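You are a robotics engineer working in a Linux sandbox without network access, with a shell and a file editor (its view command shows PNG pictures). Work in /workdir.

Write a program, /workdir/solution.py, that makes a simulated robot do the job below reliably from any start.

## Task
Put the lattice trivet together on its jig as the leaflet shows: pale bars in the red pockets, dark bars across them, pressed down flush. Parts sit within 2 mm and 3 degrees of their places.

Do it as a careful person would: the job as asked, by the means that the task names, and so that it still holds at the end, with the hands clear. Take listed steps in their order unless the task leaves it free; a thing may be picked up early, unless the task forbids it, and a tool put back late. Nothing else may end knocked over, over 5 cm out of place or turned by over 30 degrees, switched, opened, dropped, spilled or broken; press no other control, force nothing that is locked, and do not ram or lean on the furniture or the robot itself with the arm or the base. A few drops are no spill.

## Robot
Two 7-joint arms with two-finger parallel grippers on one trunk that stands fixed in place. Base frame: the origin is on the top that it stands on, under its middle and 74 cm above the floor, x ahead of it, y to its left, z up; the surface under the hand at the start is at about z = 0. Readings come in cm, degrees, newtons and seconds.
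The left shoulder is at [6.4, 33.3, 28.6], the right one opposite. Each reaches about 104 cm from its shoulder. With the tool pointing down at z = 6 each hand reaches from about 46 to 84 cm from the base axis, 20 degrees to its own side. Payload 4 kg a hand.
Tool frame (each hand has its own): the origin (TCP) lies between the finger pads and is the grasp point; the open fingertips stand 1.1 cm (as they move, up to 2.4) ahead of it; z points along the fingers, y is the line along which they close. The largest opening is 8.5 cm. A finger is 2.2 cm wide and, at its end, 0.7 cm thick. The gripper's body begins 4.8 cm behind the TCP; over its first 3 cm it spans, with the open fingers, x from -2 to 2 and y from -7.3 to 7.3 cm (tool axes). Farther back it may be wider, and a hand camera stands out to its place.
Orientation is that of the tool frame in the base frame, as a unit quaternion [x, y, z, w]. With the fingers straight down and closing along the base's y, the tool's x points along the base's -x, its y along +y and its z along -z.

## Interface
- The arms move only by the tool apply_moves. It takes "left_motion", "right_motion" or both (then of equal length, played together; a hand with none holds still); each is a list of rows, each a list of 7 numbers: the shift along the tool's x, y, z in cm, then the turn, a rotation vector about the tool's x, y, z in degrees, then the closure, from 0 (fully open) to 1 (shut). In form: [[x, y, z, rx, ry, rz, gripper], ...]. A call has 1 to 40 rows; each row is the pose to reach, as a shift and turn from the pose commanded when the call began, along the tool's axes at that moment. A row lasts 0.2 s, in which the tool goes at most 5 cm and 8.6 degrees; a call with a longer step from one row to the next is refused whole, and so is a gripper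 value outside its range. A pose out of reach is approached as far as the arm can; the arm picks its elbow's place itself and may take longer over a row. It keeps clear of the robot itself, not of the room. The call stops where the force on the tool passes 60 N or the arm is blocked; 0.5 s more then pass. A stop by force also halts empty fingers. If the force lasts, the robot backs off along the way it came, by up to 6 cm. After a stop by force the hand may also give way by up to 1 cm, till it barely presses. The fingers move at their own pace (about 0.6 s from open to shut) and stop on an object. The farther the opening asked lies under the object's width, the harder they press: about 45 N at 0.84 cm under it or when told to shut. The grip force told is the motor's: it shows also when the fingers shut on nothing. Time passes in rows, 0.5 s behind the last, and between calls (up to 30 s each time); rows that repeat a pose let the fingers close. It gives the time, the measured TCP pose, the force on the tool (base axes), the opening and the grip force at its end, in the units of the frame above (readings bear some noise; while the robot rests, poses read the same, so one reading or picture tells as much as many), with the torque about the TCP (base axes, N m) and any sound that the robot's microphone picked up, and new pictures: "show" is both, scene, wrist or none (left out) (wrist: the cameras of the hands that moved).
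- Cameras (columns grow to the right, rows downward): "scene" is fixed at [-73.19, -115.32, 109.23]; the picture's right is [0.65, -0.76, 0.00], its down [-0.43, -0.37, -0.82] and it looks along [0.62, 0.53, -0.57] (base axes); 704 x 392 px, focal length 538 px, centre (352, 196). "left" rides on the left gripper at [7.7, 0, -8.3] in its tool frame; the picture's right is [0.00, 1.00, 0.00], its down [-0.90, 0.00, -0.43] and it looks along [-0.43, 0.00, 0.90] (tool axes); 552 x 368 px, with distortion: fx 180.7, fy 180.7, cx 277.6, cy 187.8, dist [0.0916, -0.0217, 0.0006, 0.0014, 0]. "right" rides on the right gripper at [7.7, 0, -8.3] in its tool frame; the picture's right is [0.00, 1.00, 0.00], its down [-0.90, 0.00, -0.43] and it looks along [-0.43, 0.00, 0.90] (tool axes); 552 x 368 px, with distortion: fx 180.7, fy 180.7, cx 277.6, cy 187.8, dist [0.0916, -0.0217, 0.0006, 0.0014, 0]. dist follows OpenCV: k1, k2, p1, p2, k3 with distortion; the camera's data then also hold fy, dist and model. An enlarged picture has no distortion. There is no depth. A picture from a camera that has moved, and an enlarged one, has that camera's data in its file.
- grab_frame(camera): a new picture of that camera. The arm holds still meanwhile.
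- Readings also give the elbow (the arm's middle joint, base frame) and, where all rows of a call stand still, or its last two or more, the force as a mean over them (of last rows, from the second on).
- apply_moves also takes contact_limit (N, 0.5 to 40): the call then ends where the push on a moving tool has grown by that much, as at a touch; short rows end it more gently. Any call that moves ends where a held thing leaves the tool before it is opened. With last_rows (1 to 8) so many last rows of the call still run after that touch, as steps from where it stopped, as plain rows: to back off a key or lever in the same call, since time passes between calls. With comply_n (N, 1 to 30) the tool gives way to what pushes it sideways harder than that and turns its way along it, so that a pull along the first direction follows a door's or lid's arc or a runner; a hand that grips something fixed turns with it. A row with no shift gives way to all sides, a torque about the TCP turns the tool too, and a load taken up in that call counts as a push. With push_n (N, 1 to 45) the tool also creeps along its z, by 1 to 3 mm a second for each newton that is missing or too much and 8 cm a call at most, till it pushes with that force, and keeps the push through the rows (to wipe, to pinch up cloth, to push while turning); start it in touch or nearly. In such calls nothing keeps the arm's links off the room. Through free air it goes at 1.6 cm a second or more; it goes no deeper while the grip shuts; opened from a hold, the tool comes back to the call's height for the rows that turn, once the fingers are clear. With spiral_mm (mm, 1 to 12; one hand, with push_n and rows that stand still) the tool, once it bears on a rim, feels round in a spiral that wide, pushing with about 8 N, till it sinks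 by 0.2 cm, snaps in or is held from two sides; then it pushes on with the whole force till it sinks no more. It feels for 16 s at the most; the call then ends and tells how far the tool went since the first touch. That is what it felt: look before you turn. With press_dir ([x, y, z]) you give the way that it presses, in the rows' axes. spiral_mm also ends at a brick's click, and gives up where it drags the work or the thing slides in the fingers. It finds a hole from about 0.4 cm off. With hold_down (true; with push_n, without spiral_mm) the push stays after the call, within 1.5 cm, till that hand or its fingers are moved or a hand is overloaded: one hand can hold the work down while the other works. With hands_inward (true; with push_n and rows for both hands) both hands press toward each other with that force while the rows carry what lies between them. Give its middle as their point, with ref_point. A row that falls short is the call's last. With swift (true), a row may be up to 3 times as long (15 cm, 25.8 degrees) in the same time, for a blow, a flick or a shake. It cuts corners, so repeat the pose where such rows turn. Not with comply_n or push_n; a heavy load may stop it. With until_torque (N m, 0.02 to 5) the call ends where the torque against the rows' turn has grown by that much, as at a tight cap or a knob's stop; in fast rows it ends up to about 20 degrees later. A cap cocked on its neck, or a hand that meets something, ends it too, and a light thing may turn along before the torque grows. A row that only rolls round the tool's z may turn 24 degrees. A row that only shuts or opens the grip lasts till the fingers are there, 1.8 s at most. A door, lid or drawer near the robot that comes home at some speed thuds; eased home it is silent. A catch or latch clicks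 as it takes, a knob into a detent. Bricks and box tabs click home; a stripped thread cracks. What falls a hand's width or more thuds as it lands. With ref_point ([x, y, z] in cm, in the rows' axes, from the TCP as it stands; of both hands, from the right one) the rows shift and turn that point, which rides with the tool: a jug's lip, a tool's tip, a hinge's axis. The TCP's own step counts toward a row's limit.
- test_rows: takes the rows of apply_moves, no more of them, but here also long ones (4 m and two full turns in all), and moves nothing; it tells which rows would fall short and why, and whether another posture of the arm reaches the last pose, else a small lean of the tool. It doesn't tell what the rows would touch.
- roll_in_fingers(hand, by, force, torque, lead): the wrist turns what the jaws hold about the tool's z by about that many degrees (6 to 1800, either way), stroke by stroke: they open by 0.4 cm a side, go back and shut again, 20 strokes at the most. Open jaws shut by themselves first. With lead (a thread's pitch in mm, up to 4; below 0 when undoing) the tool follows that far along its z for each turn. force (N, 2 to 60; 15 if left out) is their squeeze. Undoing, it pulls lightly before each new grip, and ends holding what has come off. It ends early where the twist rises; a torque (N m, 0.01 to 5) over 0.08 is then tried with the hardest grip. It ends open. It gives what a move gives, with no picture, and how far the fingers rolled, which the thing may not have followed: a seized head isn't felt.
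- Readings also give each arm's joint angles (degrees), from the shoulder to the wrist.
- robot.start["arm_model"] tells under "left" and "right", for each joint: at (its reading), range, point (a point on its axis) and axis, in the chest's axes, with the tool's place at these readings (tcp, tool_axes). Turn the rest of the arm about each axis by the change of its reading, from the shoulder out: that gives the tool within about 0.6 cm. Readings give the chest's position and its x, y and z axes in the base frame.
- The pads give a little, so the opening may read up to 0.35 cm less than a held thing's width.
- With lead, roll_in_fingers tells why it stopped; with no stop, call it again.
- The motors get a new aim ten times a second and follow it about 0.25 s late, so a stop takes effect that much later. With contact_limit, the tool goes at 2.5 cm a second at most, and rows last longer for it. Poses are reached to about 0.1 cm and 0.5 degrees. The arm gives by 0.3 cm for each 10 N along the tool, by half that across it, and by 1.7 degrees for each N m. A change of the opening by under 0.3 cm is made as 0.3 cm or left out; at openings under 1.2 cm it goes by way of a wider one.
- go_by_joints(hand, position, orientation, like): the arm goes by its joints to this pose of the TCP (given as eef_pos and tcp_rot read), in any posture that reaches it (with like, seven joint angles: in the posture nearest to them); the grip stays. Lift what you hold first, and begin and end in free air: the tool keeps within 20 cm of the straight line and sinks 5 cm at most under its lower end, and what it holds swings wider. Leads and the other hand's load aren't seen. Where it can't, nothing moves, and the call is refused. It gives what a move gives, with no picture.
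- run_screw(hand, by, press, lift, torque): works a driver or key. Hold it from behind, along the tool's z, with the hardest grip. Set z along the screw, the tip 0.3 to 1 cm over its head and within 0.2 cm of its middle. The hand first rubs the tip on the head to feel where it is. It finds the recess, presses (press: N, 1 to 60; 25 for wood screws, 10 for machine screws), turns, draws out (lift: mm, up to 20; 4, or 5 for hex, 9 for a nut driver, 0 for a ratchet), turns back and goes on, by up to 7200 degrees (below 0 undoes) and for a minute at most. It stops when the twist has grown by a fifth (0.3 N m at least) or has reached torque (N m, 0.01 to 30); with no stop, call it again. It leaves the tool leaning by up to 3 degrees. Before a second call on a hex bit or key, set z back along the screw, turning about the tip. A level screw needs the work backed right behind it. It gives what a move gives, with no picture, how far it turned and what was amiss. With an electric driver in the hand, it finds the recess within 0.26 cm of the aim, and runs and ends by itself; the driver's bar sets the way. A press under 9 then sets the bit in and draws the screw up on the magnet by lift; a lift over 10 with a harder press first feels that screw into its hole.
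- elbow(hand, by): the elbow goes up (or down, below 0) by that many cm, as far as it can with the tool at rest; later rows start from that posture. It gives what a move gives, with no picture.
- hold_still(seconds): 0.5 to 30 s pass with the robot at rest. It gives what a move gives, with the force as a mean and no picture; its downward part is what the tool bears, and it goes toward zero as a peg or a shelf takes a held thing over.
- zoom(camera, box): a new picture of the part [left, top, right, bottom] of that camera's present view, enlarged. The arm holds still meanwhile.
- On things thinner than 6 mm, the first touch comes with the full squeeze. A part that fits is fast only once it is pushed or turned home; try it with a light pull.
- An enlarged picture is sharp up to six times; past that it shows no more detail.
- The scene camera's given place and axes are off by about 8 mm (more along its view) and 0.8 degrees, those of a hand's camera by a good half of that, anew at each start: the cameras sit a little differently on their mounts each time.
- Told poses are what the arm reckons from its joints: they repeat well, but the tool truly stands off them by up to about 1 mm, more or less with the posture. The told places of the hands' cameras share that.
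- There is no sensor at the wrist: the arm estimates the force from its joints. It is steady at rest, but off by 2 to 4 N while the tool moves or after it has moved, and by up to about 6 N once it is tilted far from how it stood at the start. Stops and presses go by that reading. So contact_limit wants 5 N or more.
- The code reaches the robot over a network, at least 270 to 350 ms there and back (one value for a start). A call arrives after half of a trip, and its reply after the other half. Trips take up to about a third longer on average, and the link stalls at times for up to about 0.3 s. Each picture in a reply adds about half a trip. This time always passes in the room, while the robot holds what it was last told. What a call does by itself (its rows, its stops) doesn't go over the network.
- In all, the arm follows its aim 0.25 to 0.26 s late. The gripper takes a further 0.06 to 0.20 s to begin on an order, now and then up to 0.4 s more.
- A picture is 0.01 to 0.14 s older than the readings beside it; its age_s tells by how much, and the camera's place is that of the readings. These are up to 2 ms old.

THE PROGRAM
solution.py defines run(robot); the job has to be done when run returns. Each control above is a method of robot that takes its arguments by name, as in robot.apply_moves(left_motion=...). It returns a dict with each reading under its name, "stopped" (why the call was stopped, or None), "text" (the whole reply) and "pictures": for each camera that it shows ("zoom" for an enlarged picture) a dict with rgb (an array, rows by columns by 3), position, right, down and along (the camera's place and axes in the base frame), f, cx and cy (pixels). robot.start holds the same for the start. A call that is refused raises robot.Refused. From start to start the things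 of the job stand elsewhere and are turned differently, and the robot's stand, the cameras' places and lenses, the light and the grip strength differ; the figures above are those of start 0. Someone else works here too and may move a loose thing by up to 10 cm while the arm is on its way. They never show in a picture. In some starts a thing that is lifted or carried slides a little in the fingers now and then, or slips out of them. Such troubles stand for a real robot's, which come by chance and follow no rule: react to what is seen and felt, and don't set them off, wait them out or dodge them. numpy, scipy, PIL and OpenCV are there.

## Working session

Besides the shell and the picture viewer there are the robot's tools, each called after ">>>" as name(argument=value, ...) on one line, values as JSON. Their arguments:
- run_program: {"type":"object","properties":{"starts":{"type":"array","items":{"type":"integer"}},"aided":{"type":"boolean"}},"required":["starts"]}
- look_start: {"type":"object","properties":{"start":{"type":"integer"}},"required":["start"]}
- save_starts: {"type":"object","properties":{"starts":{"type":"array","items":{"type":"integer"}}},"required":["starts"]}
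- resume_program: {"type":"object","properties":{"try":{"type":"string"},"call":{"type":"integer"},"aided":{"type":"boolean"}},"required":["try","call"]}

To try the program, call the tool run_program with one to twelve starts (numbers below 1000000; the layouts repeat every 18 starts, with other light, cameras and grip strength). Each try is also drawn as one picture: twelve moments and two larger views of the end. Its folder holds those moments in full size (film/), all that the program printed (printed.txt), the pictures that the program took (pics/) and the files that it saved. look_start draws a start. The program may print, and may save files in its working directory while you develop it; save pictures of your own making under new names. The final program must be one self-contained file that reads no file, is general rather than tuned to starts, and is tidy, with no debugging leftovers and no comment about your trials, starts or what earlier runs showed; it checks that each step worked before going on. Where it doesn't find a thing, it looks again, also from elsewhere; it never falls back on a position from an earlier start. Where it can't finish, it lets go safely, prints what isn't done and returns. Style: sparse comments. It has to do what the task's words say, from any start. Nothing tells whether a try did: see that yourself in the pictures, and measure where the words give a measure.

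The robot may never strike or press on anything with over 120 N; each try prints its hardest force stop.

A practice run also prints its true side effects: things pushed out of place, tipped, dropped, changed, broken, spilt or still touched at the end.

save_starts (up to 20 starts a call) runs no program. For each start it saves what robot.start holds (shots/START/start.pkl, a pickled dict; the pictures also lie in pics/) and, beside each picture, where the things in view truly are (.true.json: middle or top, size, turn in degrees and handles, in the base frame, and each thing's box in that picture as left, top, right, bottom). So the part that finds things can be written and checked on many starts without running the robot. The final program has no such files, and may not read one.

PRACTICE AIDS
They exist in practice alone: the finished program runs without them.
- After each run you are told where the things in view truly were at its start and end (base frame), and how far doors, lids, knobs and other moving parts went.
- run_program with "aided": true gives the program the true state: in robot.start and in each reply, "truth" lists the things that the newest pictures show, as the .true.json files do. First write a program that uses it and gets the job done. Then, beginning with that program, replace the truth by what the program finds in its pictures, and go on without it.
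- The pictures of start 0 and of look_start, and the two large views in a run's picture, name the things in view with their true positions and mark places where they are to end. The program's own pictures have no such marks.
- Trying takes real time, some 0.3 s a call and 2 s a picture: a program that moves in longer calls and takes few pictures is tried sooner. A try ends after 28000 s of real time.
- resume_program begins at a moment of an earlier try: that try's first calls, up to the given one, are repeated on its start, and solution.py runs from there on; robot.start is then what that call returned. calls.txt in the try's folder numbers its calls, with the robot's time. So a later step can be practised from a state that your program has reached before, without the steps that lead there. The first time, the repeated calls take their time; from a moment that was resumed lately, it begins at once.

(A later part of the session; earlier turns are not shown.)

```bash
cd /workdir; head -120 runs/011_start17/log.txt | cut -c1-230
```

```text
jig 0.92 [ 35.38  -2.76   3.02   0.    -0.   135.17] [-0.32  0.1   1.7  -0.21  0.04  0.33]
jig 0.93 [ 35.38  -2.76   3.04   0.     0.   134.97] [-0.35  0.1   1.68 -0.24  0.03  0.56]
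bars [('short dark bar', [53.0, -23.2, 2.3, -166.4, -68.7, 0.0]), ('long dark bar', [45.6, -15.8, 2.3, -166.3, -68.8, 0.0]), ('short dark bar', [49.2, -19.5, 2.3, -166.3, -68.8, 0.0]), ('long dark bar', [56.6, -26.9, 2.3, -166.3, 
bars [('short pale bar', [14.6, 10.4, 2.3, -0.0, -0.0, 135.1]), ('long pale bar', [11.0, 6.8, 2.3, 0.0, -0.0, 135.0]), ('short pale bar', [18.3, 14.1, 2.3, -0.0, 0.0, 135.0]), ('long pale bar', [20.3, 24.1, 2.3, 0.0, -0.0, 166.3])
posture [49.5, 23.8, -19.3, 93.1, -6.9, 59.2, -108.5]
plan long pale bar [ 10.97   6.79   2.3    0.    -0.   134.98] (0, 0, 1.4) 3.40 twist 51.48
  sight [ 0.02 -0.03  0.    0.    0.    0.01] 0.93
  sight [-0.05 -0.    0.    0.   -0.    0.  ] 0.87
  hold [-0.01 -0.01  0.02 -0.03 -0.1   0.02] 0.91 22.94
  hold [-0.01 -0.01  0.01 -0.03 -0.08  0.02] 0.88 21.02
  hover [-0.01  0.03  2.57  0.04  0.02 -0.04] jig [ 0.   -0.03 -0.01  0.01 -0.01  0.03] 0.96
  hold [-0.01 -0.02  0.03 -0.02 -0.11  0.05] 0.87 20.20
  hover [ 0.06 -0.06  0.02  0.06  0.01  0.01] jig [-0.02 -0.03 -0.03 -0.   -0.03  0.02] 0.97
  hold [-0.01 -0.02  0.03 -0.02 -0.11  0.06] 0.87 20.16
  hover [0.02 0.03 0.   0.09 0.02 0.02] jig [ 0.   -0.02  0.01 -0.   -0.05  0.02] 0.97
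  hold [-0.01 -0.02  0.03 -0.02 -0.11  0.06] 0.87 20.18
  hover [-0.07 -0.01 -0.02  0.09  0.    0.02] jig [ 0.   -0.02 -0.02 -0.02 -0.04  0.  ] 0.97
  down -0.00 [-1.6  1.   6.2] [-0.   -0.03  0.   -0.03 -0.18 -0.02]
    ! right 115.60 ['right hand out of reach, approached as far as the arm can: row 1'] [31.2, 27.3, -19.9, 110.3, 13.0, 44.2, 76.6]
posture [31.2, 27.3, -19.9, 110.3, 13.0, 44.2, 76.6]
plan long pale bar [ 20.27  24.12   2.3    0.    -0.   166.31] (0, 0, 1.4) 3.40 twist -90.12
  sight [0.02 0.01 0.   0.   0.   0.02] 0.90
  sight [ 0.02  0.    0.   -0.    0.    0.03] 0.91
  hold [ 0.04  0.02  0.   -0.    0.05  0.12] 0.90 21.50
  hold [ 0.05  0.03 -0.    0.01  0.04  0.12] 0.90 21.52
  hover [ 0.06 -0.05  2.5   0.14  0.19 -0.06] jig [ 0.03  0.03 -0.01 -0.03  0.03  0.02] 0.92
  hold [0.05 0.02 0.01 0.01 0.05 0.09] 0.90 21.20
  hover [ 0.   -0.02  0.03 -0.24 -0.04 -0.  ] jig [ 0.04 -0.   -0.   -0.02  0.06  0.01] 0.96
  down -0.02 [-1.   0.4  1.5] [-0.03 -0.05  0.02 -0.05  0.41  0.06]
posture [63.0, 31.3, 25.9, 103.3, -17.8, 49.3, -73.8]
plan short pale bar [ 18.33  14.11   2.3   -0.     0.   135.02] (0, 0, 1.4) 3.40 twist 59.14
  sight [ 0.02 -0.06  0.    0.   -0.   -0.02] 0.93
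  sight [-0.02 -0.01  0.   -0.   -0.   -0.08] 0.86
  hold [-0.01 -0.02 -0.01 -0.    0.05  0.02] 0.90 20.58
  hold [ 0.02 -0.01  0.02 -0.03 -0.1  -0.06] 0.92 24.32
  hover [ 0.09  0.03  2.58 -0.02 -0.14 -0.04] jig [-0.   -0.04 -0.01 -0.01 -0.01  0.03] 0.98
  hold [ 0.02 -0.02  0.04  0.   -0.13 -0.01] 0.95 24.48
  hover [-0.02 -0.08  0.01  0.04 -0.19 -0.04] jig [ 0.02 -0.03 -0.01 -0.03  0.01  0.09] 0.99
  hold [ 0.02 -0.02  0.04 -0.   -0.13  0.  ] 0.95 24.57
  hover [-0.06  0.01 -0.01  0.02 -0.17 -0.03] jig [ 0.02 -0.04 -0.02 -0.02 -0.    0.08] 0.98
  hold [ 0.02 -0.02  0.04  0.01 -0.12  0.  ] 0.95 24.84
  hover [ 0.07 -0.03 -0.01 -0.21  0.26 -0.02] jig [-0.01 -0.06 -0.02 -0.03  0.01  0.08] 0.98
  down 0.02 [0.1 1.3 1.4] [-0.05 -0.   -0.02  0.08  0.26  0.02]
posture [26.8, 24.0, -25.0, 117.3, 15.2, 41.8, 73.7]
plan short pale bar [ 14.61  10.42   2.3   -0.    -0.   135.05] (0, 0, 1.4) 3.40 twist 55.69
  sight [ 0.01 -0.11  0.    0.    0.   -0.11] 0.94
  sight [-0.02  0.01  0.   -0.   -0.    0.07] 0.86
  hold [ 0.02 -0.02  0.04  0.02 -0.16 -0.03] 0.94 26.33
  hold [ 0.02 -0.02  0.04 -0.01 -0.15 -0.03] 0.95 27.36
  hover [ 0.08 -0.07  2.54 -0.13 -0.18  0.05] jig [-0.01 -0.04 -0.02 -0.01  0.01 -0.03] 0.99
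  hold [ 0.02 -0.02  0.05  0.01 -0.16 -0.03] 0.92 25.70
  hover [ 0.04  0.06 -0.05  0.38 -0.02  0.04] jig [ 0.03 -0.04 -0.02  0.01  0.   -0.05] 0.97
  hold [ 0.02 -0.01  0.05  0.02 -0.16 -0.04] 0.93 25.82
  hover [-0.   -0.08  0.05 -0.32  0.18  0.02] jig [ 0.   -0.   -0.03  0.01  0.   -0.04] 0.97
  hold [ 0.02 -0.01  0.05  0.01 -0.16 -0.03] 0.93 25.78
  hover [-0.04  0.02  0.02 -0.04 -0.26  0.03] jig [ 0.03 -0.02 -0.01  0.01 -0.   -0.02] 0.97
  down -0.03 [-0.7 -0.9  6.8] [ 0.03  0.07  0.03  0.21  0.13 -0.25]
inspect (False, 2.1) [[0.03, -0.0, 0.01], [0.03, 0.02, 0.01]] 0.94
inspect (False, -2.1) [[-0.05, -0.0, 0.04], [-0.05, 0.01, 0.04]] 0.89
inspect (False, 6.3) [[-0.04, 0.02, 0.01], [-0.04, 0.04, 0.04]] 0.87
inspect (False, -6.3) [[-0.04, 0.01, 0.03], [-0.04, 0.01, 0.03]] 0.86
posture [38.6, 27.5, 13.1, 102.0, -29.4, 61.5, -54.8]
plan long dark bar [  45.58  -15.81    2.3  -166.32  -68.83    0.  ] (0, 0, 1.4) 3.40 twist 20.92
  sight [-0.01  0.07 -0.    0.   -0.   -0.04] 0.98
  sight [ 0.16 -0.02 -0.    0.   -0.    0.02] 0.96
  hold [ 0.05  0.02 -0.02  0.04  0.07  0.12] 0.94 15.99
  hold [ 0.04  0.02 -0.01  0.04  0.04  0.11] 0.87 13.42
  hover [ 0.12 -0.07 -1.17  0.22 -0.12 -0.05] jig [-0.03  0.01 -0.02 -0.01 -0.   -0.01] 0.90
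  hold [ 0.04  0.02 -0.01  0.04  0.02  0.11] 0.84 12.32
  hover [-0.   -0.03 -0.02 -0.21  0.19 -0.04] jig [-0.02  0.01 -0.   -0.01  0.01 -0.01] 0.89
  hold [ 0.04  0.02 -0.01  0.04  0.02  0.11] 0.85 12.49
  hover [-0.01 -0.03 -0.    0.23 -0.04 -0.02] jig [-0.03  0.    0.01 -0.01  0.01 -0.  ] 0.90
  hold [ 0.04  0.02 -0.01  0.04  0.03  0.08] 0.85 12.57
  hover [-0.    0.01 -0.01 -0.15 -0.15 -0.  ] jig [-0.01  0.02  0.02 -0.02  0.   -0.03] 0.87
  down 0.84 [0.4 1.  1.5] [ 0.   -0.03 -0.84  0.08 -0.16 -0.25]
  hold [ 0.04  0.02 -0.02  0.03  0.06  0.05] 0.84 12.27
  hover [-0.02  0.1  -0.32 -0.16 -0.15  0.48] jig [-0.03  0.    0.01 -0.    0.02 -0.01] 0.88
  hold [ 0.04  0.02 -0.01  0.04  0.03  0.05] 0.86 12.90
  hover [ 0.02 -0.02 -0.01  0.09  0.25 -0.01] jig [-0.04 -0.   -0.   -0.    0.01  0.01] 0.88
  down 0.89 [-1.1 -0.1  2.8] [ 0.1   0.03 -0.89  0.2  -0.07  0.23]
  hold [ 0.04  0.02 -0.02  0.03  0.06  0.06] 0.83 11.91
  hover [-0.06  0.02 -0.22 -0.33  0.43 -0.  ] jig [-0.02 -0.01 -0.   -0.01  0.   -0.01] 0.91
  hold [ 0.04  0.02 -0.01  0.04  0.03  0.06] 0.85 12.68
  hover [ 0.   -0.02 -0.06  0.1   0.15 -0.51] jig [-0.04 -0.   -0.   -0.01  0.01 -0.  ] 0.91
  hold [ 0.04  0.02 -0.01  0.04  0.03  0.04] 0.86 12.88
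  hover [-0.    0.    0.03 -0.13 -0.29 -0.03] jig [-0.03 -0.01  0.   -0.01  0.01 -0.02] 0.91
  down 0.81 [-0.7 -0.4  1.7] [ 0.02 -0.02 -0.81 -0.31  0.28 -0.28]
  hold [ 0.04  0.02 -0.02  0.03  0.06  0.06] 0.82 11.39
  hover [-0.02 -0.08 -0.35  0.28 -0.54  0.48] jig [-0.02 -0.    0.02 -0.02  0.01 -0.02] 0.87
  hold [ 0.04  0.02 -0.01  0.04  0.03  0.04] 0.81 11.13
  hover [-0.02 -0.04  0.02  0.08  0.1  -0.06] jig [-0.02 -0.02  0.01 -0.01  0.   -0.03] 0.89
  hold [ 0.04  0.02 -0.01  0.04  0.02  0.05] 0.90 14.37
  hover [ 0.03  0.05  0.04  0.08  0.09 -0.02] jig [ 0.   -0.01 -0.   -0.01 -0.   -0.  ] 0.88
  hold [ 0.04  0.02 -0.02  0.04  0.04  0.05] 0.83 11.93
  hover [-0.03 -0.03 -0.06 -0.17 -0.35 -0.05] jig [-0.   -0.01 -0.01 -0.01  0.   -0.03] 0.89
  down 1.75 [-1.2  0.5  1. ] [ 0.    0.03 -1.75  0.09 -0.13  0.08]
  hold [ 0.04  0.02 -0.02  0.04  0.05 -0.01] 0.84 12.15
  hover [ 0.05  0.04 -0.29  0.09  0.11 -0.06] jig [-0.03  0.02  0.01 -0.02  0.01 -0.  ] 0.88
  hold [ 0.04  0.02 -0.    0.05  0.01 -0.01] 0.87 13.41
  hover [ 0.04  0.03  0.   -0.35  0.34 -0.08] jig [-0.01  0.    0.01 -0.02  0.01 -0.02] 0.88
  hold [ 0.04  0.02 -0.01  0.04  0.03 -0.01] 0.83 12.05
  hover [-0.01 -0.06  0.01  0.08  0.11 -0.09] jig [ 0.    0.   -0.   -0.01 -0.   -0.02] 0.87
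  hold [ 0.04  0.03 -0.01  0.04  0.02 -0.02] 0.83 12.04
  hover [ 0.01  0.03  0.01 -0.16 -0.33  0.43] jig [-0.02 -0.    0.01 -0.01  0.01 -0.01] 0.89
  down 0.83 [-0.4  0.9  1.1] [-0.05 -0.01 -0.83 -0.26  0.1   0.27]
  hold [ 0.04  0.02 -0.02  0.03  0.04  0.03] 0.83 11.93
  hover [-0.08  0.02 -0.35  0.51 -0.1  -0.51] jig [-0.04  0.    0.01 -0.    0.01  0.01] 0.89
  hold [ 0.05  0.02  0.    0.05 -0.    0.02] 0.86 13.10
  hover [ 0.02  0.    0.01  0.09  0.07 -0.06] jig [-0.01 -0.01  0.01 -0.02  0.   -0.04] 0.90
  down 0.89 [-1.9  0.4  1.2] [ 0.03 -0.03 -0.89  0.25 -0.   -0.13]
PRINT Setback: the long dark bar won't go in
posture [22.8, 29.9, -0.6, 104.8, 0.4, 45.4, 21.4]
inspect (False, 2.1) [[-0.0, 0.04, -0.02], [-0.0, 0.02, 0.04]] 0.91
inspect (False, -2.1) [[-0.0, 0.03, 0.05], [-0.0, 0.02, 0.04]] 0.89
inspect (False, 6.3) [[-0.0, 0.03, 0.06], [-0.0, 0.01, 0.03]] 0.88
inspect (False, -6.3) [[0.0, 0.01, 0.0], [0.0, -0.02, 0.02]] 0.88
bars [('short dark bar', [53.0, -23.2, 2.3, -166.3, -68.8, 0.0]), ('long dark bar', [56.7, -26.9, 2.3, -166.3, -68.8, 0.0]), ('short dark bar', [49.3, -19.5, 2.3, -166.3, -68.8, 0.0]), ('long dark bar', [45.6, -15.8, 2.3, -166.3, 
posture [29.0, 33.4, 2.8, 75.0, 2.9, 85.3, 17.8]
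plan long dark bar [  45.59  -15.83    2.3  -166.28  -68.93    0.  ] (0, 0, 1.4) 3.40 twist 21.01
  sight [ 0.01  0.02 -0.    0.   -0.   -0.02] 0.98
```

```bash
cd /workdir; ls; ls dev dev/src runs; wc -l dev/src/*; cat dev/src/a_geom.py dev/src/d_hand.py
```

```text
dev
pics
runs
shots
solution.py
start0
dev:
base.py
build.sh
cal.pkl
cal2.pkl
col1.py
exp1.py
exp2.py
fit0.py
fit1.py
fit2.py
lib.py
log.py
m.png
m2.png
mont.py
ov0.png
ov1.png
ov2.png
overview.py
src
t1.py
t2.py
t3.py
t4.py
t5.py
t6.py
t7.py
t8.py
tools.py
truth.py

dev/src:
a_geom.py
b_view.py
c_find.py
d_hand.py
e_job.py

runs:
002_start1
003_start7
004_start7
005_start7
007_start7
008_start17
009_start0
009_start9
010_start1
010_start10
010_start12
010_start13
010_start15
010_start16
010_start2
010_start29
010_start3
010_start32
010_start4
010_start8
011_start17
  139 dev/src/a_geom.py
  178 dev/src/b_view.py
  149 dev/src/c_find.py
  119 dev/src/d_hand.py
  446 dev/src/e_job.py
 1031 total
"""Builds the lattice trivet on its jig. Lengths are in cm, angles in degrees, poses are 4x4 matrices."""
import cv2
import numpy as np
from scipy.spatial.transform import Rotation

LONG, SHORT, WIDTH, HEIGHT, NOTCH = 20.4, 17.2, 1.4, 1.8, 1.45
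ROWS = (-6.3, -2.1, 2.1, 6.3)
PLATE, RIM, BOARD = 1.6, 0.5, 1.4
TIP = 2.38
SPAN = 8.5
SHOULDER = (6.4, 33.3)


def pose(p=(0, 0, 0), turn=(0, 0, 0)):
    T = np.eye(4)
    T[:3, :3] = cv2.Rodrigues(np.radians(np.asarray(turn, float)))[0]
    T[:3, 3] = p
    return T


def split(T):
    return np.r_[T[:3, 3], Rotation.from_matrix(T[:3, :3]).as_rotvec(degrees=True)]


def nudge(T, d):
    return T @ pose(d[:3], d[3:6])


def inv(T):
    return np.linalg.inv(T)


def apply(T, X):
    return np.asarray(X, float) @ T[:3, :3].T + T[:3, 3]


def heading(T):
    return np.degrees(np.arctan2(T[1, 0], T[0, 0]))


def wrap(angle):
    return (angle + 180) % 360 - 180


def flat(p, yaw):
    return pose(p, (0, 0, yaw))


def rolled(angle):
    return pose(turn=(angle, 0, 0))


def downward(p, yaw):
    return flat(p, yaw) @ rolled(180)


def raised(T, dz):
    return pose((0, 0, dz)) @ T


MOUNT = pose((7.7, 0, -8.37)) @ pose(turn=(0, -25.53, 0)) @ pose(turn=(0, 0, 90))


class Shape:
    """Prisms given by counter-clockwise outlines: sample points on their edges, and boxes that fill them."""

    def __init__(self, boxes):
        self.boxes = np.array(boxes, float)
        self.edges = np.zeros((0, 4, 3))

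    def edge(self, a, b, n1, n2, spacing):
        a, b = np.array(a, float), np.array(b, float)
        length = np.linalg.norm(b - a)
        n = max(1, round(length / spacing))
        rows = [(a + (b - a) * (k + 1) / (n + 1), (b - a) / length, n1, n2) for k in range(n)]
        self.edges = np.concatenate([self.edges, rows])

    def holds(self, T, X, margin):
        """Which of the points lie within the margin of this shape, placed at T."""
        X = apply(inv(T), X)[:, None]
        return ((X > self.boxes[:, 0] - margin) & (X < self.boxes[:, 1] + margin)).all(2).any(1)


def bar_shape(length):
    """x along the bar, notches towards +z, origin in its middle."""
    x, y, z = length / 2, WIDTH / 2, HEIGHT / 2
    cuts = [-x] + [r + s * NOTCH / 2 for r in ROWS for s in (-1, 1)] + [x]
    teeth = list(zip(cuts[::2], cuts[1::2]))
    shape = Shape([[(-x, -y, -z), (x, y, 0)]] + [[(a, -y, -0.1), (b, y, z)] for a, b in teeth])
    outline = [(-x, -z), (x, -z)]
    for a, b in teeth[::-1]:
        outline += [(b, 0)] * (b < x) + [(b, z), (a, z)] + [(a, 0)] * (a > -x)
    outline = np.array(outline, float)
    sides = np.roll(outline, -1, 0) - outline
    normals = np.c_[sides[:, 1], 0 * sides[:, 0], -sides[:, 0]] / np.linalg.norm(sides, axis=1)[:, None]
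    for k, (a, d) in enumerate(zip(outline, sides)):
        for s in (-1, 1):
            shape.edge((a[0], s * y, a[1]), (a[0] + d[0], s * y, a[1] + d[1]), (0, s, 0), normals[k], 0.5)
        if a[1] != 0:
            shape.edge((a[0], -y, a[1]), (a[0], y, a[1]), normals[k - 1], normals[k], 0.3)
    return shape


def jig_shape():
    """x along the pale bars, origin in the middle of the plate's top."""
    shape = Shape([[(-11.8, -11, -PLATE), (11.8, 11, 0)]])
    outlines = [([(-11.8, -11), (11.8, -11), (11.8, 11), (-11.8, 11)], 0, 0.8)]
    for row in ROWS:
        end = slot_length(row) / 2
        tip, inner, back = end - 1.05, end + 0.05, end + 0.85
        for s in (-1, 1):
            c = [(tip, -1.4), (back, -1.4), (back, 1.4), (tip, 1.4), (tip, .75), (inner, .75), (inner, -.75), (tip, -.75)]
            outlines.append(([(s * a, row + s * b) for a, b in c], RIM, 0.45))
            for i, j in ((0, 6), (4, 2), (5, 1)):
                corners = np.array([outlines[-1][0][i] + (0,), outlines[-1][0][j] + (RIM,)])
                shape.boxes = np.concatenate([shape.boxes, [np.sort(corners, 0)]])
    for outline, z, spacing in outlines:
        for a, b in zip(outline, outline[1:] + outline[:1]):
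            normal = np.array([b[1] - a[1], a[0] - b[0], 0])
            shape.edge(a + (z,), b + (z,), (0, 0, 1), normal / np.linalg.norm(normal), spacing)
    return shape


def slot_length(row):
    return LONG if abs(row) < 4 else SHORT


BARS = {length: bar_shape(length) for length in (LONG, SHORT)}
JIG = jig_shape()
GROUND = Shape([[(-200, -200, -9), (200, 200, -PLATE - BOARD)], [(-35, -19, -9), (35, 15, -PLATE)],
                [(-12.7, -5.2, -9), (12.7, 5.2, -0.8)], [(-5.2, -11.9, -9), (5.2, 11.9, -0.8)]])
SLOTS = [(dark, row) for dark in (False, True) for row in (2.1, -2.1, 6.3, -6.3)]
FLIPS = (pose(), pose(turn=(0, 0, 180)))


def slot_pose(dark, row):
    if dark:
        return flat((row, 0, HEIGHT / 2), 90) @ rolled(180)
    return pose((0, row, HEIGHT / 2))


def swing(T):
    """Splits a tool's orientation into its lean from straight down (a rotation vector) and its heading."""
    z = T[:3, 2]
    axis = np.cross((0, 0, -1), z)
    lean = axis / (np.linalg.norm(axis) + 1e-12) * np.degrees(np.arctan2(np.linalg.norm(axis), -z[2]))
    return lean, heading(pose(turn=-lean) @ T)


class Hand:
    """One arm; `aim` is the pose last commanded, `at` the pose last read."""

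    def __init__(self, robot, side):
        self.robot, self.side = robot, side
        self.sign = 1 if side == "right" else -1
        self.fix = np.zeros(6)
        self.read(robot.start)
        self.aim, self.gap = self.at, self.opening

    def read(self, reply):
        self.at = pose(reply[self.side + "_eef_pos"])
        self.at[:3, :3] = Rotation.from_quat(reply[self.side + "_tcp_rot"]).as_matrix()
        self.opening = reply[self.side + "_opening"]
        self.force = np.array(reply[self.side + "_contact_force"])
        self.joints = reply[self.side + "_joint angles"]
        self.stopped, self.reply = reply["stopped"], reply

    def bearing(self, p):
        return np.degrees(np.arctan2(p[1] + self.sign * SHOULDER[1], p[0] - SHOULDER[0]))

    def twist(self, T):
        """About the angle that the last joint needs for this pose."""
        return wrap(swing(T)[1] - self.bearing(T[:3, 3]))

    def poses(self, path, step):
        """Cuts a path into rows' poses, turning the way round that keeps the last joint off its stop."""
        out, A = [], self.aim
        wrist = self.sign * self.joints[6]
        twist = wrist + wrap(self.twist(A) - wrist)
        for B in path:
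            (lean_a, yaw), (lean_b, _) = swing(A), swing(B)
            a, b = A[:3, 3], B[:3, 3]
            turn = self.twist(B) - twist + self.bearing(b) - self.bearing(a)
            n = int(np.ceil(max(np.linalg.norm(b - a) / step, (abs(turn) + np.linalg.norm(lean_b - lean_a)) / 8, 1e-9)))
            for t in np.arange(1, n + 1) / n:
                out.append(pose(a + t * (b - a), lean_a + t * (lean_b - lean_a)) @ downward((0, 0, 0), yaw + t * turn))
            A, twist = B, self.twist(B)
        return out

    def rows(self, poses):
        rows, last = [], np.zeros(3)
        for T in poses:
            row = split(inv(self.aim) @ T)
            other = row[3:] * (1 - 360 / max(np.linalg.norm(row[3:]), 1e-6))
            last = min((row[3:], other), key=lambda turn: np.linalg.norm(turn - last))
            rows.append([*row[:3].tolist(), *last.tolist(), float(np.clip(1 - self.gap / SPAN, 0, 1))])
        return {self.side + "_motion": rows}

    def reaches(self, *path):
        poses = self.poses(path, 4.0)
        poses = poses[::-1][::len(poses) // 40 + 1][::-1]
        return "fall short" not in self.robot.test_rows(**self.rows(poses))["text"]

    def move(self, *path, gap=None, step=4.0, settle=1, **options):
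        """Goes through the poses in straight lines. Tells whether it got there without a stop."""
        self.gap = self.gap if gap is None else gap
        poses = self.poses(path, step) + [path[-1]] * settle
        while poses:
            n = 1
            while n < min(40, len(poses)) and np.linalg.norm(split(inv(self.aim) @ poses[n])[3:]) < 170:
                n += 1
            self.read(self.robot.apply_moves(**self.rows(poses[:n]), **options))
            self.aim, poses = poses[n - 1], poses[n:]
            if self.stopped or self.side + " hand out of reach" in self.reply["text"]:
                self.aim = self.at
                return False
        return True

    def travel(self, T, height, gap=None):
        """Rises to that height, if lower, and goes to T; tries once more with the elbow raised."""
        for _ in range(2):
            if self.move(raised(self.aim, max(0, height - self.aim[2, 3])), T, gap=gap):
                return True
            self.raise_elbow()
        return False

    def raise_elbow(self):
        try:
            self.read(self.robot.elbow(hand=self.side, by=30))
        except self.robot.Refused:
            return
        self.aim = self.at

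    def wound_up(self):
        return abs(self.joints[2]) > 75 or abs(self.sign * self.joints[0] - self.bearing(self.at[:3, 3])) > 75

    def unwind(self, T):
        """Goes to T in the plain posture, elbow up. Only for free air."""
        like = [self.sign * self.bearing(T[:3, 3]), 10, 0, 80, 0, 90, self.sign * self.twist(T)]
        try:
            self.read(self.robot.go_by_joints(hand=self.side, position=T[:3, 3].tolist(), like=[float(q) for q in like],
                                              orientation=Rotation.from_matrix(T[:3, :3]).as_quat().tolist()))
        except self.robot.Refused:
            return
        self.aim = self.at

    def grip(self, gap):
        return self.move(self.aim, gap=gap, settle=2)

    def look(self):
        return View(self.robot.grab_frame(camera=self.side)["pictures"][self.side], self.fix, self.opening)

    def peer(self, target, yaw, distance, slant):
        """Looks at a point from that side and distance, at that slant from the vertical."""
        T = downward((0, 0, 0), yaw) @ pose(turn=(0, 9.5 - slant, 0))
        T[:3, 3] = target - apply(T @ MOUNT, distance * np.array([0, -0.276, 0.961]))
        self.travel(T, 12, SPAN)
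        return self.look()
```

```bash
cd /workdir; cat dev/src/e_job.py; cat dev/log.py dev/build.sh
```

```text
POSTS = np.array([(0, 0), SHOULDER, (SHOULDER[0], -SHOULDER[1])])
PARK, LOOKOUT = downward((32, 56, 42), 100), downward((36, -12, 40), 0)
CARRY = BOARD + PLATE + HEIGHT + 1.5 + HEIGHT / 2
HOVER = 0.25


class Setback(Exception):
    """A step went wrong in a way that a fresh look may mend."""


def grasp(T, flip, offset, lean, depth):
    """The tool's pose for taking a bar that far off its middle, leaning along it, the tips that far down its sides."""
    U, _, tall = upright(T)
    lift = 1.1 * abs(np.sin(np.radians(lean)))
    return U @ flip @ pose((offset, 0, tall / 2 - 0.7)) @ rolled(180) @ pose(turn=(0, lean, 0)) \
        @ pose((0, 0, depth - 0.7 - lift - TIP))


def fingers(tool, inner, outer):
    """Points in the room that the fingertips take up, between two openings."""
    y = np.linspace(inner / 2, outer / 2 + 0.7, 4)
    return apply(tool, np.stack(np.meshgrid(np.linspace(-1.1, 1.1, 5), np.r_[y, -y], TIP - np.arange(4) * 0.8), -1).reshape(-1, 3))


class Job:
    def __init__(self, robot):
        self.robot, self.left, self.right = robot, Hand(robot, "left"), Hand(robot, "right")
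        self.jig = self.board = None
        self.loose, self.placed = [], {}
        self.held = self.hold = self.origin = None

    # Looking

    def ground(self):
        return [(GROUND, self.jig), (JIG, self.jig)]

    def solids(self, but=None):
        return self.ground() + [(bar.shape, bar.T) for bar in self.loose + list(self.placed.values()) if bar is not but]

    def find_jig(self):
        right = self.right
        for x, y in ((0, 0), (0, 25), (4, -30), (14, 0), (-8, 8)):
            right.travel(pose((x, y, 0)) @ LOOKOUT, 0, SPAN)
            views = [right.look()]
            jig = spot_jig(views[0])
            if jig is None:
                continue
            for twist, distance, slant in ((85, 22, 20), (30, 22, 34), (-25, 21, 15), (-85, 24, 30)):
                views.append(right.peer(jig[:3, 3], right.bearing(jig[:3, 3]) + twist, distance, slant))
            score, jig = calibrate(views, jig)
            log("jig", score, split(jig), right.fix)
            if score > 0.75:
                self.jig = face_board(views[0], jig)
                self.board = board_tint(views, self.jig)
                return views
        return None

    def look_round(self, centre, distance=30, slant=24):
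        target = np.array([*centre[:2], 2.5])
        for post in POSTS[1:]:
            away = target[:2] - post
            target[:2] = post + away * max(1, 23 / np.linalg.norm(away))
        yaws = sorted((-45, 0, 45), key=lambda yaw: yaw * swing(self.right.aim)[1], reverse=True)
        return [self.right.peer(target, yaw, distance, slant) for yaw in yaws]

    def note_bars(self, views, centre):
        """Replaces what is known of the loose bars round a point by what these views show."""
        stale = [bar for bar in self.loose if np.linalg.norm(bar.T[:2, 3] - centre[:2]) > 16]
        self.loose = []
        for dark in (False, True):
            self.loose += find_bars(views, dark, self.board, centre, self.ground(), list(self.placed.values()) + self.loose)
        self.loose += [bar for bar in stale if not any(bar.overlaps(other) for other in self.loose)]
        log("bars", [(str(b), split(b.T).round(1).tolist()) for b in self.loose])

    def survey(self, centre):
        self.note_bars(self.look_round(centre), centre)

    def find_bar(self, slot):
        """A loose bar for the slot; one that lies on the jig or on top of others comes first."""
        stations = [(0, 0), (24, 0), (-24, 0), (12, 18), (-12, 18), (38, 0), (-38, 0), (20, -12), (-20, -12)]
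        while True:
            fitting = [bar for bar in self.loose if (bar.dark, bar.length) == (slot[0], slot_length(slot[1]))]
            if fitting:
                return min(fitting, key=lambda bar: np.linalg.norm(bar.T[:2, 3] - self.jig[:2, 3]) - 10 * bar.T[2, 3])
            if not stations:
                return None
            self.survey(apply(self.jig, (*stations.pop(0), 0)))

    def inspect(self):
        """Measures the placed bars, and gives for each slot how high its ends stand. Strays count as loose again."""
        views = self.look_round(self.jig[:3, 3], 23, 30)
        self.jig = fit(views, JIG, self.jig, [0.2, 0.2, 0.05, 0.05, 0.05, 0.5], (0.4, 0.2, 0.1), self.solids()[2:])
        proud = {}
        for slot, bar in self.placed.items():
            bar.T = self.jig @ slot_pose(*slot)
        for slot, bar in list(self.placed.items()):
            home, solids = bar.T, self.solids(bar)
            options = [fit(views, bar.shape, raised(home, dz) @ pose(turn=(0, pitch, 0)), [0.1, 0.1, 0.2, 1, 1, 0.5],
                           (0.3, 0.2, 0.1, 0.1), solids) for dz, pitch in ((0, 0), (0.25, 1.5), (0.25, -1.5), (0.6, 0))]
            bar.T = max(options, key=lambda T: evidence(views, bar.shape, T, solids))
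            ends = apply(inv(self.jig), bar.spine()[[0, -1]] - Bar(bar.dark, bar.length, home).spine()[[0, -1]] + self.jig[:3, 3])
            log("inspect", slot, ends.round(2).tolist(), support(views, bar.shape, bar.T, solids))
            if support(views, bar.shape, bar.T, solids) < 0.5 or np.abs(ends[:, :2]).max() > 0.2 or \
                    (not bar.dark and ends[:, 2].max() > 0.25):
                del self.placed[slot]
            else:
                proud[slot] = ends[:, 2]
        return proud, views

    # Planning

    def effort(self, tool):
        """A cost for a tool pose: near the arm's own shoulder, near a stop of the wrist, the camera near a post."""
        span = np.linalg.norm(apply(tool, (0, 0, -31)) - (6, -33, 28.6))
        eye = apply(tool, MOUNT[:3, 3])
        twist = abs(self.right.twist(tool))
        return 8 * max(0, 26 - span) + max(0, twist - 90) / 25 + 20 * (twist > 160) \
            + 0.5 * np.maximum(0, 15 - np.linalg.norm(POSTS - eye[:2], axis=1)).sum() \
            + max(0, -16 - apply(inv(self.jig), eye)[1])

    def free(self, points, margin, but=None):
        return not any(shape.holds(T, points, margin).any() for shape, T in self.solids(but))

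    def seat(self, slot, hold, yaw):
        """The cost and the bar's pose for seating it with this hold, from a tool heading; None if the hold won't do."""
        options = []
        for flip in FLIPS:
            T = self.jig @ slot_pose(*slot) @ flip
            tool = T @ inv(hold)
            depth = T[2, 3] + HEIGHT / 2 - apply(tool, (0, 0, TIP))[2]
            if tool[2, 2] < -0.9 and depth > 0.6 and self.free(fingers(tool, WIDTH + 0.4, 2.4), 0.03):
                options.append((self.effort(tool) + abs(wrap(swing(tool)[1] - yaw)) / 200, T))
        return min(options, key=lambda option: option[0], default=None)

    def holds(self):
        return [(abs(offset) / 3 + abs(lean) / 4, flip, offset, lean)
                for flip in FLIPS for offset in (0, 4.2, -4.2) for lean in (0, 7, -7, 14, -14)]

    def plan_grasp(self, bar, slot):
        """The best way to take the bar, as arguments of grasp(), and the opening to come with."""
        _, across, tall = upright(bar.T)
        options = []
        for cost, *how in self.holds():
            for extra, depth, play in ((0, tall - 0.4, 2), (1, tall - 0.4, 1.1), (3, 0.85, 2), (4, 0.85, 1.1), (9, 0.3, 2)):
                tool = grasp(bar.T, *how, depth)
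                if self.free(fingers(tool, across + 0.5, across + play), 0.2 if depth > 0.5 else 0.05, bar):
                    seat = self.seat(slot, inv(tool) @ bar.T, swing(tool)[1])
                    options.append((cost + extra + self.effort(tool) + (seat[0] if seat else 15), (*how, depth), across + play))
                    break
        for _, how, gap in sorted(options, key=lambda option: option[0])[:12]:
            tool = grasp(bar.T, *how)
            self.right.gap = gap
            if self.right.reaches(*self.way_to(raised(tool, 7)), tool):
                log("plan", str(bar), split(bar.T), how[1:], gap, "twist", self.right.twist(tool))
                return how, gap
        raise Setback("no way to take the " + str(bar))

    def way_to(self, tool):
        """A path for the empty hand that does its turning over the jig."""
        here = self.right.aim
        path = [raised(here, max(0, 12 - here[2, 3]))]
        if abs(wrap(swing(tool)[1] - swing(here)[1])) > 30:
            hub = (self.jig[:3, 3] + tool[:3, 3]) / 2
            path.append(downward((max(hub[0], 28), hub[1], 15), swing(tool)[1]))
        return path + [tool]

    # Handling

    def pick(self, bar, slot):
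        right = self.right
        how, gap = self.plan_grasp(bar, slot)
        if not right.move(*self.way_to(raised(grasp(bar.T, *how), 7)), gap=gap):
            raise Setback("the way to the bar is barred")
        for height in (how[3] + 0.7, 0):
            view = right.look()
            T = fit([view], bar.shape, bar.T, [0.3, 0.3, 0.005, 0.01, 0.01, 2], (0.6, 0.4, 0.2, 0.1), self.solids(bar))
            log("  sight", split(inv(bar.T) @ T), support([view], bar.shape, T, self.solids(bar)))
            if support([view], bar.shape, T, self.solids(bar)) < 0.6:
                raise Setback(f"the {bar} is no longer where it was")
            bar.T = T
            tool = right.aim @ inv(view.tool) @ grasp(T, *how)
            if height:
                arrived = right.move(raised(tool, height))
            else:
                arrived = right.move(raised(tool, how[3] + 0.5), tool, step=0.4, contact_limit=8)
            if not arrived and np.linalg.norm(right.at[:3, 3] - tool[:3, 3]) > 0.25:
                raise Setback("the fingers met something")
        right.grip(0)
        if not WIDTH - 0.4 < right.opening < HEIGHT + 0.4:
            raise Setback("the fingers shut on no bar")
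        self.loose.remove(bar)
        self.held, self.hold, self.origin = bar, inv(grasp(bar.T, *how)) @ bar.T, bar.T
        self.carry(raised(right.aim, max(1.5, CARRY - bar.T[2, 3])), step=2)
        self.measure(right.look(), True)

    def carry(self, *path, **options):
        arrived = self.right.move(*path, **options)
        self.check_grip()
        if not arrived:
            raise Setback("the bar can't be carried there")

    def check_grip(self):
        if self.right.opening < WIDTH - 0.45 or "left" in (self.right.stopped or "").replace("left hand", ""):
            bar, self.held = self.held, None
            raise Setback(f"the {bar} slipped from the fingers")

    def measure(self, view, any_roll=False):
        """The held bar's pose in this view. `hold` follows it only where the bar has moved in the fingers."""
        shape, guess = self.held.shape, view.tool @ self.hold
        T = fit([view], shape, guess, [0.2, 0.1, 0.06, 0.5, 0.3, 0.5], (0.3, 0.15, 0.1, 0.06))
        best = evidence([view], shape, T) + 6
        starts = [guess @ rolled(roll) for roll in (90, 180, 270) if any_roll]
        if support([view], shape, T) < 0.8:
            pivot = apply(view.tool, (0, 0, TIP - 0.7))
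            starts += [pose(pivot + guess[:3, 0] * shift + view.tool[:3, 2] * sink, view.tool[:3, 1] * pitch) @ pose(-pivot) @ guess
                       for shift in (0, 0.7, -0.7, 1.5, -1.5) for sink in (0, 0.5) for pitch in (0, 5, -5, 11, -11)]
        for start in starts:
            other = fit([view], shape, start, [0.5, 0.2, 0.3, 1, 3, 0.7], (0.5, 0.3, 0.15, 0.1, 0.06))
            if evidence([view], shape, other) > best:
                best, T, self.hold = evidence([view], shape, other), other, inv(view.tool) @ other
                log("  moved in the fingers", split(inv(guess) @ T), best)
        log("  hold", split(inv(guess) @ T), support([view], shape, T), best - 6)
        if support([view], shape, T) < 0.55:
            raise Setback("the bar isn't seen in the fingers")
        return T

    def regrip(self, slot):
        """The left hand takes the bar by its end and turns it, and the right takes it anew."""
        left, right, bar = self.left, self.right, self.held
        U = inv(rolled(180)) @ upright(rolled(180) @ self.hold)[0]
        slope = pose((33, -2, 22), (45, 0, 0)) @ flat((0, 0, 0), 90)
        middle = slope @ pose((-bar.length / 2, 0, 0))
        tools = [middle @ flip @ inv(U) for flip in FLIPS]
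        tool = min(tools, key=lambda T: self.effort(T) + 10 * (apply(inv(slope), T[:3, 3])[0] > -7))
        self.carry(*self.way_out(downward((*tool[:2, 3], 15), swing(tool)[1])), tool)
        seen = self.measure(right.look())
        end = upright(inv(slope) @ seen)[0]
        end = slope @ min((end @ flip for flip in FLIPS), key=lambda T: -T[0, 0]) @ pose((bar.length / 2, 0, 0))
        pinch = end @ pose((TIP - 1.8, 0, 0)) @ pose(turn=(0, -90, 0)) @ flat((0, 0, 0), -90)
        options = []
        for roll in (0, 90, 180, 270):
            turned = end @ rolled(roll) @ inv(end)
            for cost, flip, offset, lean in self.holds():
                again = middle @ grasp(inv(middle) @ turned @ seen, flip, offset, lean, HEIGHT - 0.4)
                seat = self.seat(slot, inv(again) @ turned @ seen, swing(again)[1])
                if seat and again[:3, 0] @ tool[:3, 0] > 0 and apply(inv(end), again[:3, 3])[0] < -5.5:
                    options.append((cost + seat[0], turned, again))
        if not options:
            raise Setback("no new hold fits the jig")
        _, turned, again = min(options, key=lambda option: option[0])
        back = pose((0, 0, -9))
        if not (left.move(pinch @ back, gap=4) and left.move(pinch, step=1, contact_limit=10)):
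            raise Setback("the left hand can't get at the bar")
        left.grip(0)
        if left.opening < WIDTH - 0.45:
            raise Setback("the left hand missed the bar")
        right.grip(4.5)
        self.held = None
        left.move(turned @ pinch)
        right.move(again, step=1)
        right.grip(0)
        self.held, self.hold = bar, inv(again) @ turned @ seen
        self.check_grip()
        self.stow_left()
        self.measure(right.look(), True)
        self.carry(downward((*right.aim[:2, 3], 15), swing(right.aim)[1]))

    def stow_left(self):
        left = self.left
        if np.linalg.norm(left.aim[:3, 3] - PARK[:3, 3]) > 5:
            left.grip(4)
            left.move(left.aim @ pose((0, 0, -9)))
            left.travel(PARK, 0)

    def way_out(self, tool):
        """A path for the held bar that turns only where it swings clear of the posts."""
        here = self.right.aim
        for t in np.linspace(0, 1, 21):
            step = (tool[:3, 3] - here[:3, 3]) * t
            middle = (here @ self.hold)[:3, 3] + step
            if np.linalg.norm(POSTS - middle[:2], axis=1).min() > LONG / 2 + 7 and apply(inv(self.jig), middle)[1] > -9:
                break
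        return [pose(step) @ here, tool]

    def align(self, slot, flip, shift):
        """Brings the bar just over its place, by what the camera sees of both. Gives the tool's pose for seating it."""
        right, bar = self.right, self.held
        rim = HEIGHT if bar.dark else RIM
        for height in (rim + 1.5, rim + HOVER, rim + HOVER, rim + HOVER):
            view = right.look()
            seen = self.measure(view)
            if self.seat(slot, self.hold, 0) is None:
                raise Setback("the bar has slid in the fingers")
            solids = self.solids()[2:] + [(bar.shape, seen)]
            jig = fit([view], JIG, self.jig, [0.08, 0.08, 0.04, 0.1, 0.1, 0.2], (0.25, 0.15, 0.1, 0.05), solids)
            if support([view], JIG, jig, solids) < 0.5:
                raise Setback("the jig isn't where it was")
            home = jig @ nudge(slot_pose(*slot), shift) @ flip
            miss = split(inv(raised(home, rim + HOVER)) @ seen)
            log("  hover", miss, "jig", split(inv(self.jig) @ jig), support([view], JIG, jig, solids))
            if abs(miss[2]) < 0.15 and max(abs(miss[0]), abs(miss[1]) + 0.17 * abs(miss[5])) < 0.03:
                break
            self.carry(right.aim @ inv(view.tool) @ raised(home, rim + HOVER) @ inv(seen) @ view.tool, step=1, settle=2)
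            miss[2] = 0
        return raised(right.aim, -rim - HOVER - miss[2] * home[2, 2])

    def place(self, slot):
        right, bar = self.right, self.held
        _, home = self.seat(slot, self.hold, swing(right.aim)[1])
        flip = inv(self.jig @ slot_pose(*slot)) @ home
        tool = raised(home, CARRY - home[2, 3]) @ inv(self.hold)
        self.carry(*self.way_out(tool), settle=2)
        for x, y in ((0, 0), (0, 0), (0, 0.05), (0, -0.05), (0.05, 0), (-0.05, 0)):
            seat = self.align(slot, flip, (x, y, 0, 0, 0, 0))
            right.move(raised(seat, -0.3), step=0.15, contact_limit=8)
            self.check_grip()
            short = right.at[2, 3] - seat[2, 3]
            log("  down", short, right.force, split(inv(seat) @ right.at))
            if bar.dark and short < 0.7:
                right.move(raised(seat, -0.8), step=0.15, contact_limit=15)
                short = right.at[2, 3] - seat[2, 3]
                log("  pressed", short, right.force)
            if short < 0.12:
                right.move(raised(seat, short))
                right.grip(2.4)
                self.held, self.placed[slot] = None, Bar(bar.dark, bar.length, home)
                right.move(raised(right.aim, 7), step=2)
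                return
            self.carry(raised(seat, (HEIGHT if bar.dark else RIM) + HOVER + 0.3), step=0.5, settle=2)
        raise Setback(f"the {bar} won't go in")

    def press(self, slot, ends):
        """Presses a dark bar down at its outer crossings with the shut fingertips, the higher end first."""
        right, bar = self.right, self.placed[slot]
        for _, x in sorted(zip(-ends, (ROWS[0], ROWS[-1]))):
            top = apply(self.jig @ slot_pose(*slot), (x, 0, -HEIGHT / 2))
            tool = min((downward(top + (0, 0, TIP), heading(bar.T) + turn) for turn in (0, 180)), key=self.effort)
            if right.travel(raised(tool, 2), 10, 0):
                right.move(raised(tool, -1), step=0.2, contact_limit=25)
                log("  press", right.at[2, 3] - tool[2, 3], right.force)
                right.move(raised(tool, 3))

    def let_go(self):
        """Lays a held bar back where it was taken, and gets both hands clear."""
        left, right = self.left, self.right
        if self.held:
            self.stow_left()
            home = min((self.origin @ rolled(roll) @ flip @ inv(self.hold) for roll in (0, 90, 180, 270) for flip in FLIPS),
                       key=lambda T: 100 * T[2, 2] + self.effort(T))
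            rise = max(1.5, CARRY - self.origin[2, 3])
            right.move(raised(right.aim, max(0, home[2, 3] + rise - right.aim[2, 3])), step=1)
            right.move(downward(right.aim[:3, 3], swing(home)[1]), raised(home, rise))
            right.move(raised(right.aim, -rise - 0.6), step=0.4, contact_limit=8)
            self.held = None
        right.grip(max(right.opening + 1, 2.4))
        right.move(raised(right.aim, max(0, 12 - right.aim[2, 3])), step=2)
        self.stow_left()

    # The job

    def straighten(self):
        right = self.right
        if abs(right.joints[2]) > 40:
            right.raise_elbow()
        if right.wound_up():
            right.move(raised(right.aim, max(0, 36 - right.aim[2, 3])))
            right.unwind(LOOKOUT)
        log("posture", right.joints)

    def prepare(self):
        for hand, goal in ((self.left, PARK), (self.right, LOOKOUT)):
            hand.move(pose((-6, 0, 5)) @ hand.aim)
            hand.travel(goal, 0)
            if hand.wound_up():
                hand.unwind(goal)
        views = self.find_jig()
        if views is None:
            return False
        ends = [apply(self.jig, (u, 0, 0)) for u in (-24, 24)]
        rounds = [self.look_round(centre) for centre in ends]
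        _, self.jig = calibrate(views + rounds[0] + rounds[1], self.jig)
        log("jig", _, split(self.jig), self.right.fix)
        for centre, seen in zip(ends, rounds):
            self.note_bars(seen, centre)
        return True

    def review(self):
        """Checks the lattice, and presses down the dark bars that stand proud. Tells whether all is home."""
        for _ in range(3):
            count = len(self.placed)
            proud, views = self.inspect()
            if len(self.placed) < count:
                self.note_bars(views, self.jig[:3, 3])
                return False
            proud = {slot: ends for slot, ends in proud.items() if slot[0] and ends.max() > 0.12}
            if not proud:
                return True
            for slot, ends in proud.items():
                self.press(slot, ends)
        return False

    def build(self):
        """Gives what is left undone."""
        if not self.prepare():
            return "the jig wasn't found"
        setbacks = 0
        while setbacks < 14:
            slot = next((slot for slot in SLOTS if slot not in self.placed), None)
            if slot is None:
                return "the dark bars aren't all flush"
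            self.straighten()
            bar = self.find_bar(slot)
            if bar is None:
                return f"no {Bar(slot[0], slot_length(slot[1]), None)} was found; {len(self.placed)} of 8 bars are in"
            try:
                self.pick(bar, slot)
                if self.seat(slot, self.hold, 0) is None:
                    self.regrip(slot)
                self.place(slot)
            except Setback as setback:
                print("Setback:", setback)
                setbacks += 1
                self.let_go()
                self.straighten()
                spot = self.right.aim[:3, 3]
                if bar in self.loose:
                    self.loose.remove(bar)
                    spot = bar.T[:3, 3]
                elif self.placed:
                    self.review()
                self.survey(spot)
                continue
            if len(self.placed) in (4, 8):
                if self.review() and len(self.placed) == 8:
                    return None
                setbacks += len(self.placed) % 4 > 0
        return f"only {len(self.placed)} of 8 bars are in"


def run(robot):
    job = Job(robot)
    undone = job.build()
    job.right.travel(raised(job.right.aim, 6), 15)
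    print("Not done: " + undone if undone else "The trivet is put together.")


np.set_printoptions(suppress=True, precision=2, linewidth=200)
_LOG = []
def log(*a):
    _LOG.append(" ".join(f"{x:.2f}" if isinstance(x, float) else str(x) for x in a))
    open("log.txt", "w").write("\n".join(_LOG) + "\n")
_read = Hand.read
def _logged(self, reply):
    _read(self, reply)
    odd = [l for l in reply["text"].split("\n") if not l.startswith(("left_", "right_", "chest", "right joint", "left joint", "clock"))]
    if odd and "force on the tool changed" not in " ".join(odd): log("    !", self.side, reply["clock"], odd, self.joints)
Hand.read = _logged
_print = print
def print(*a):
    log("PRINT", *a); _print(*a)
#!/bin/bash
cd /workdir/dev; cat src/[a-e]*.py log.py "$@" > ../solution.py
```

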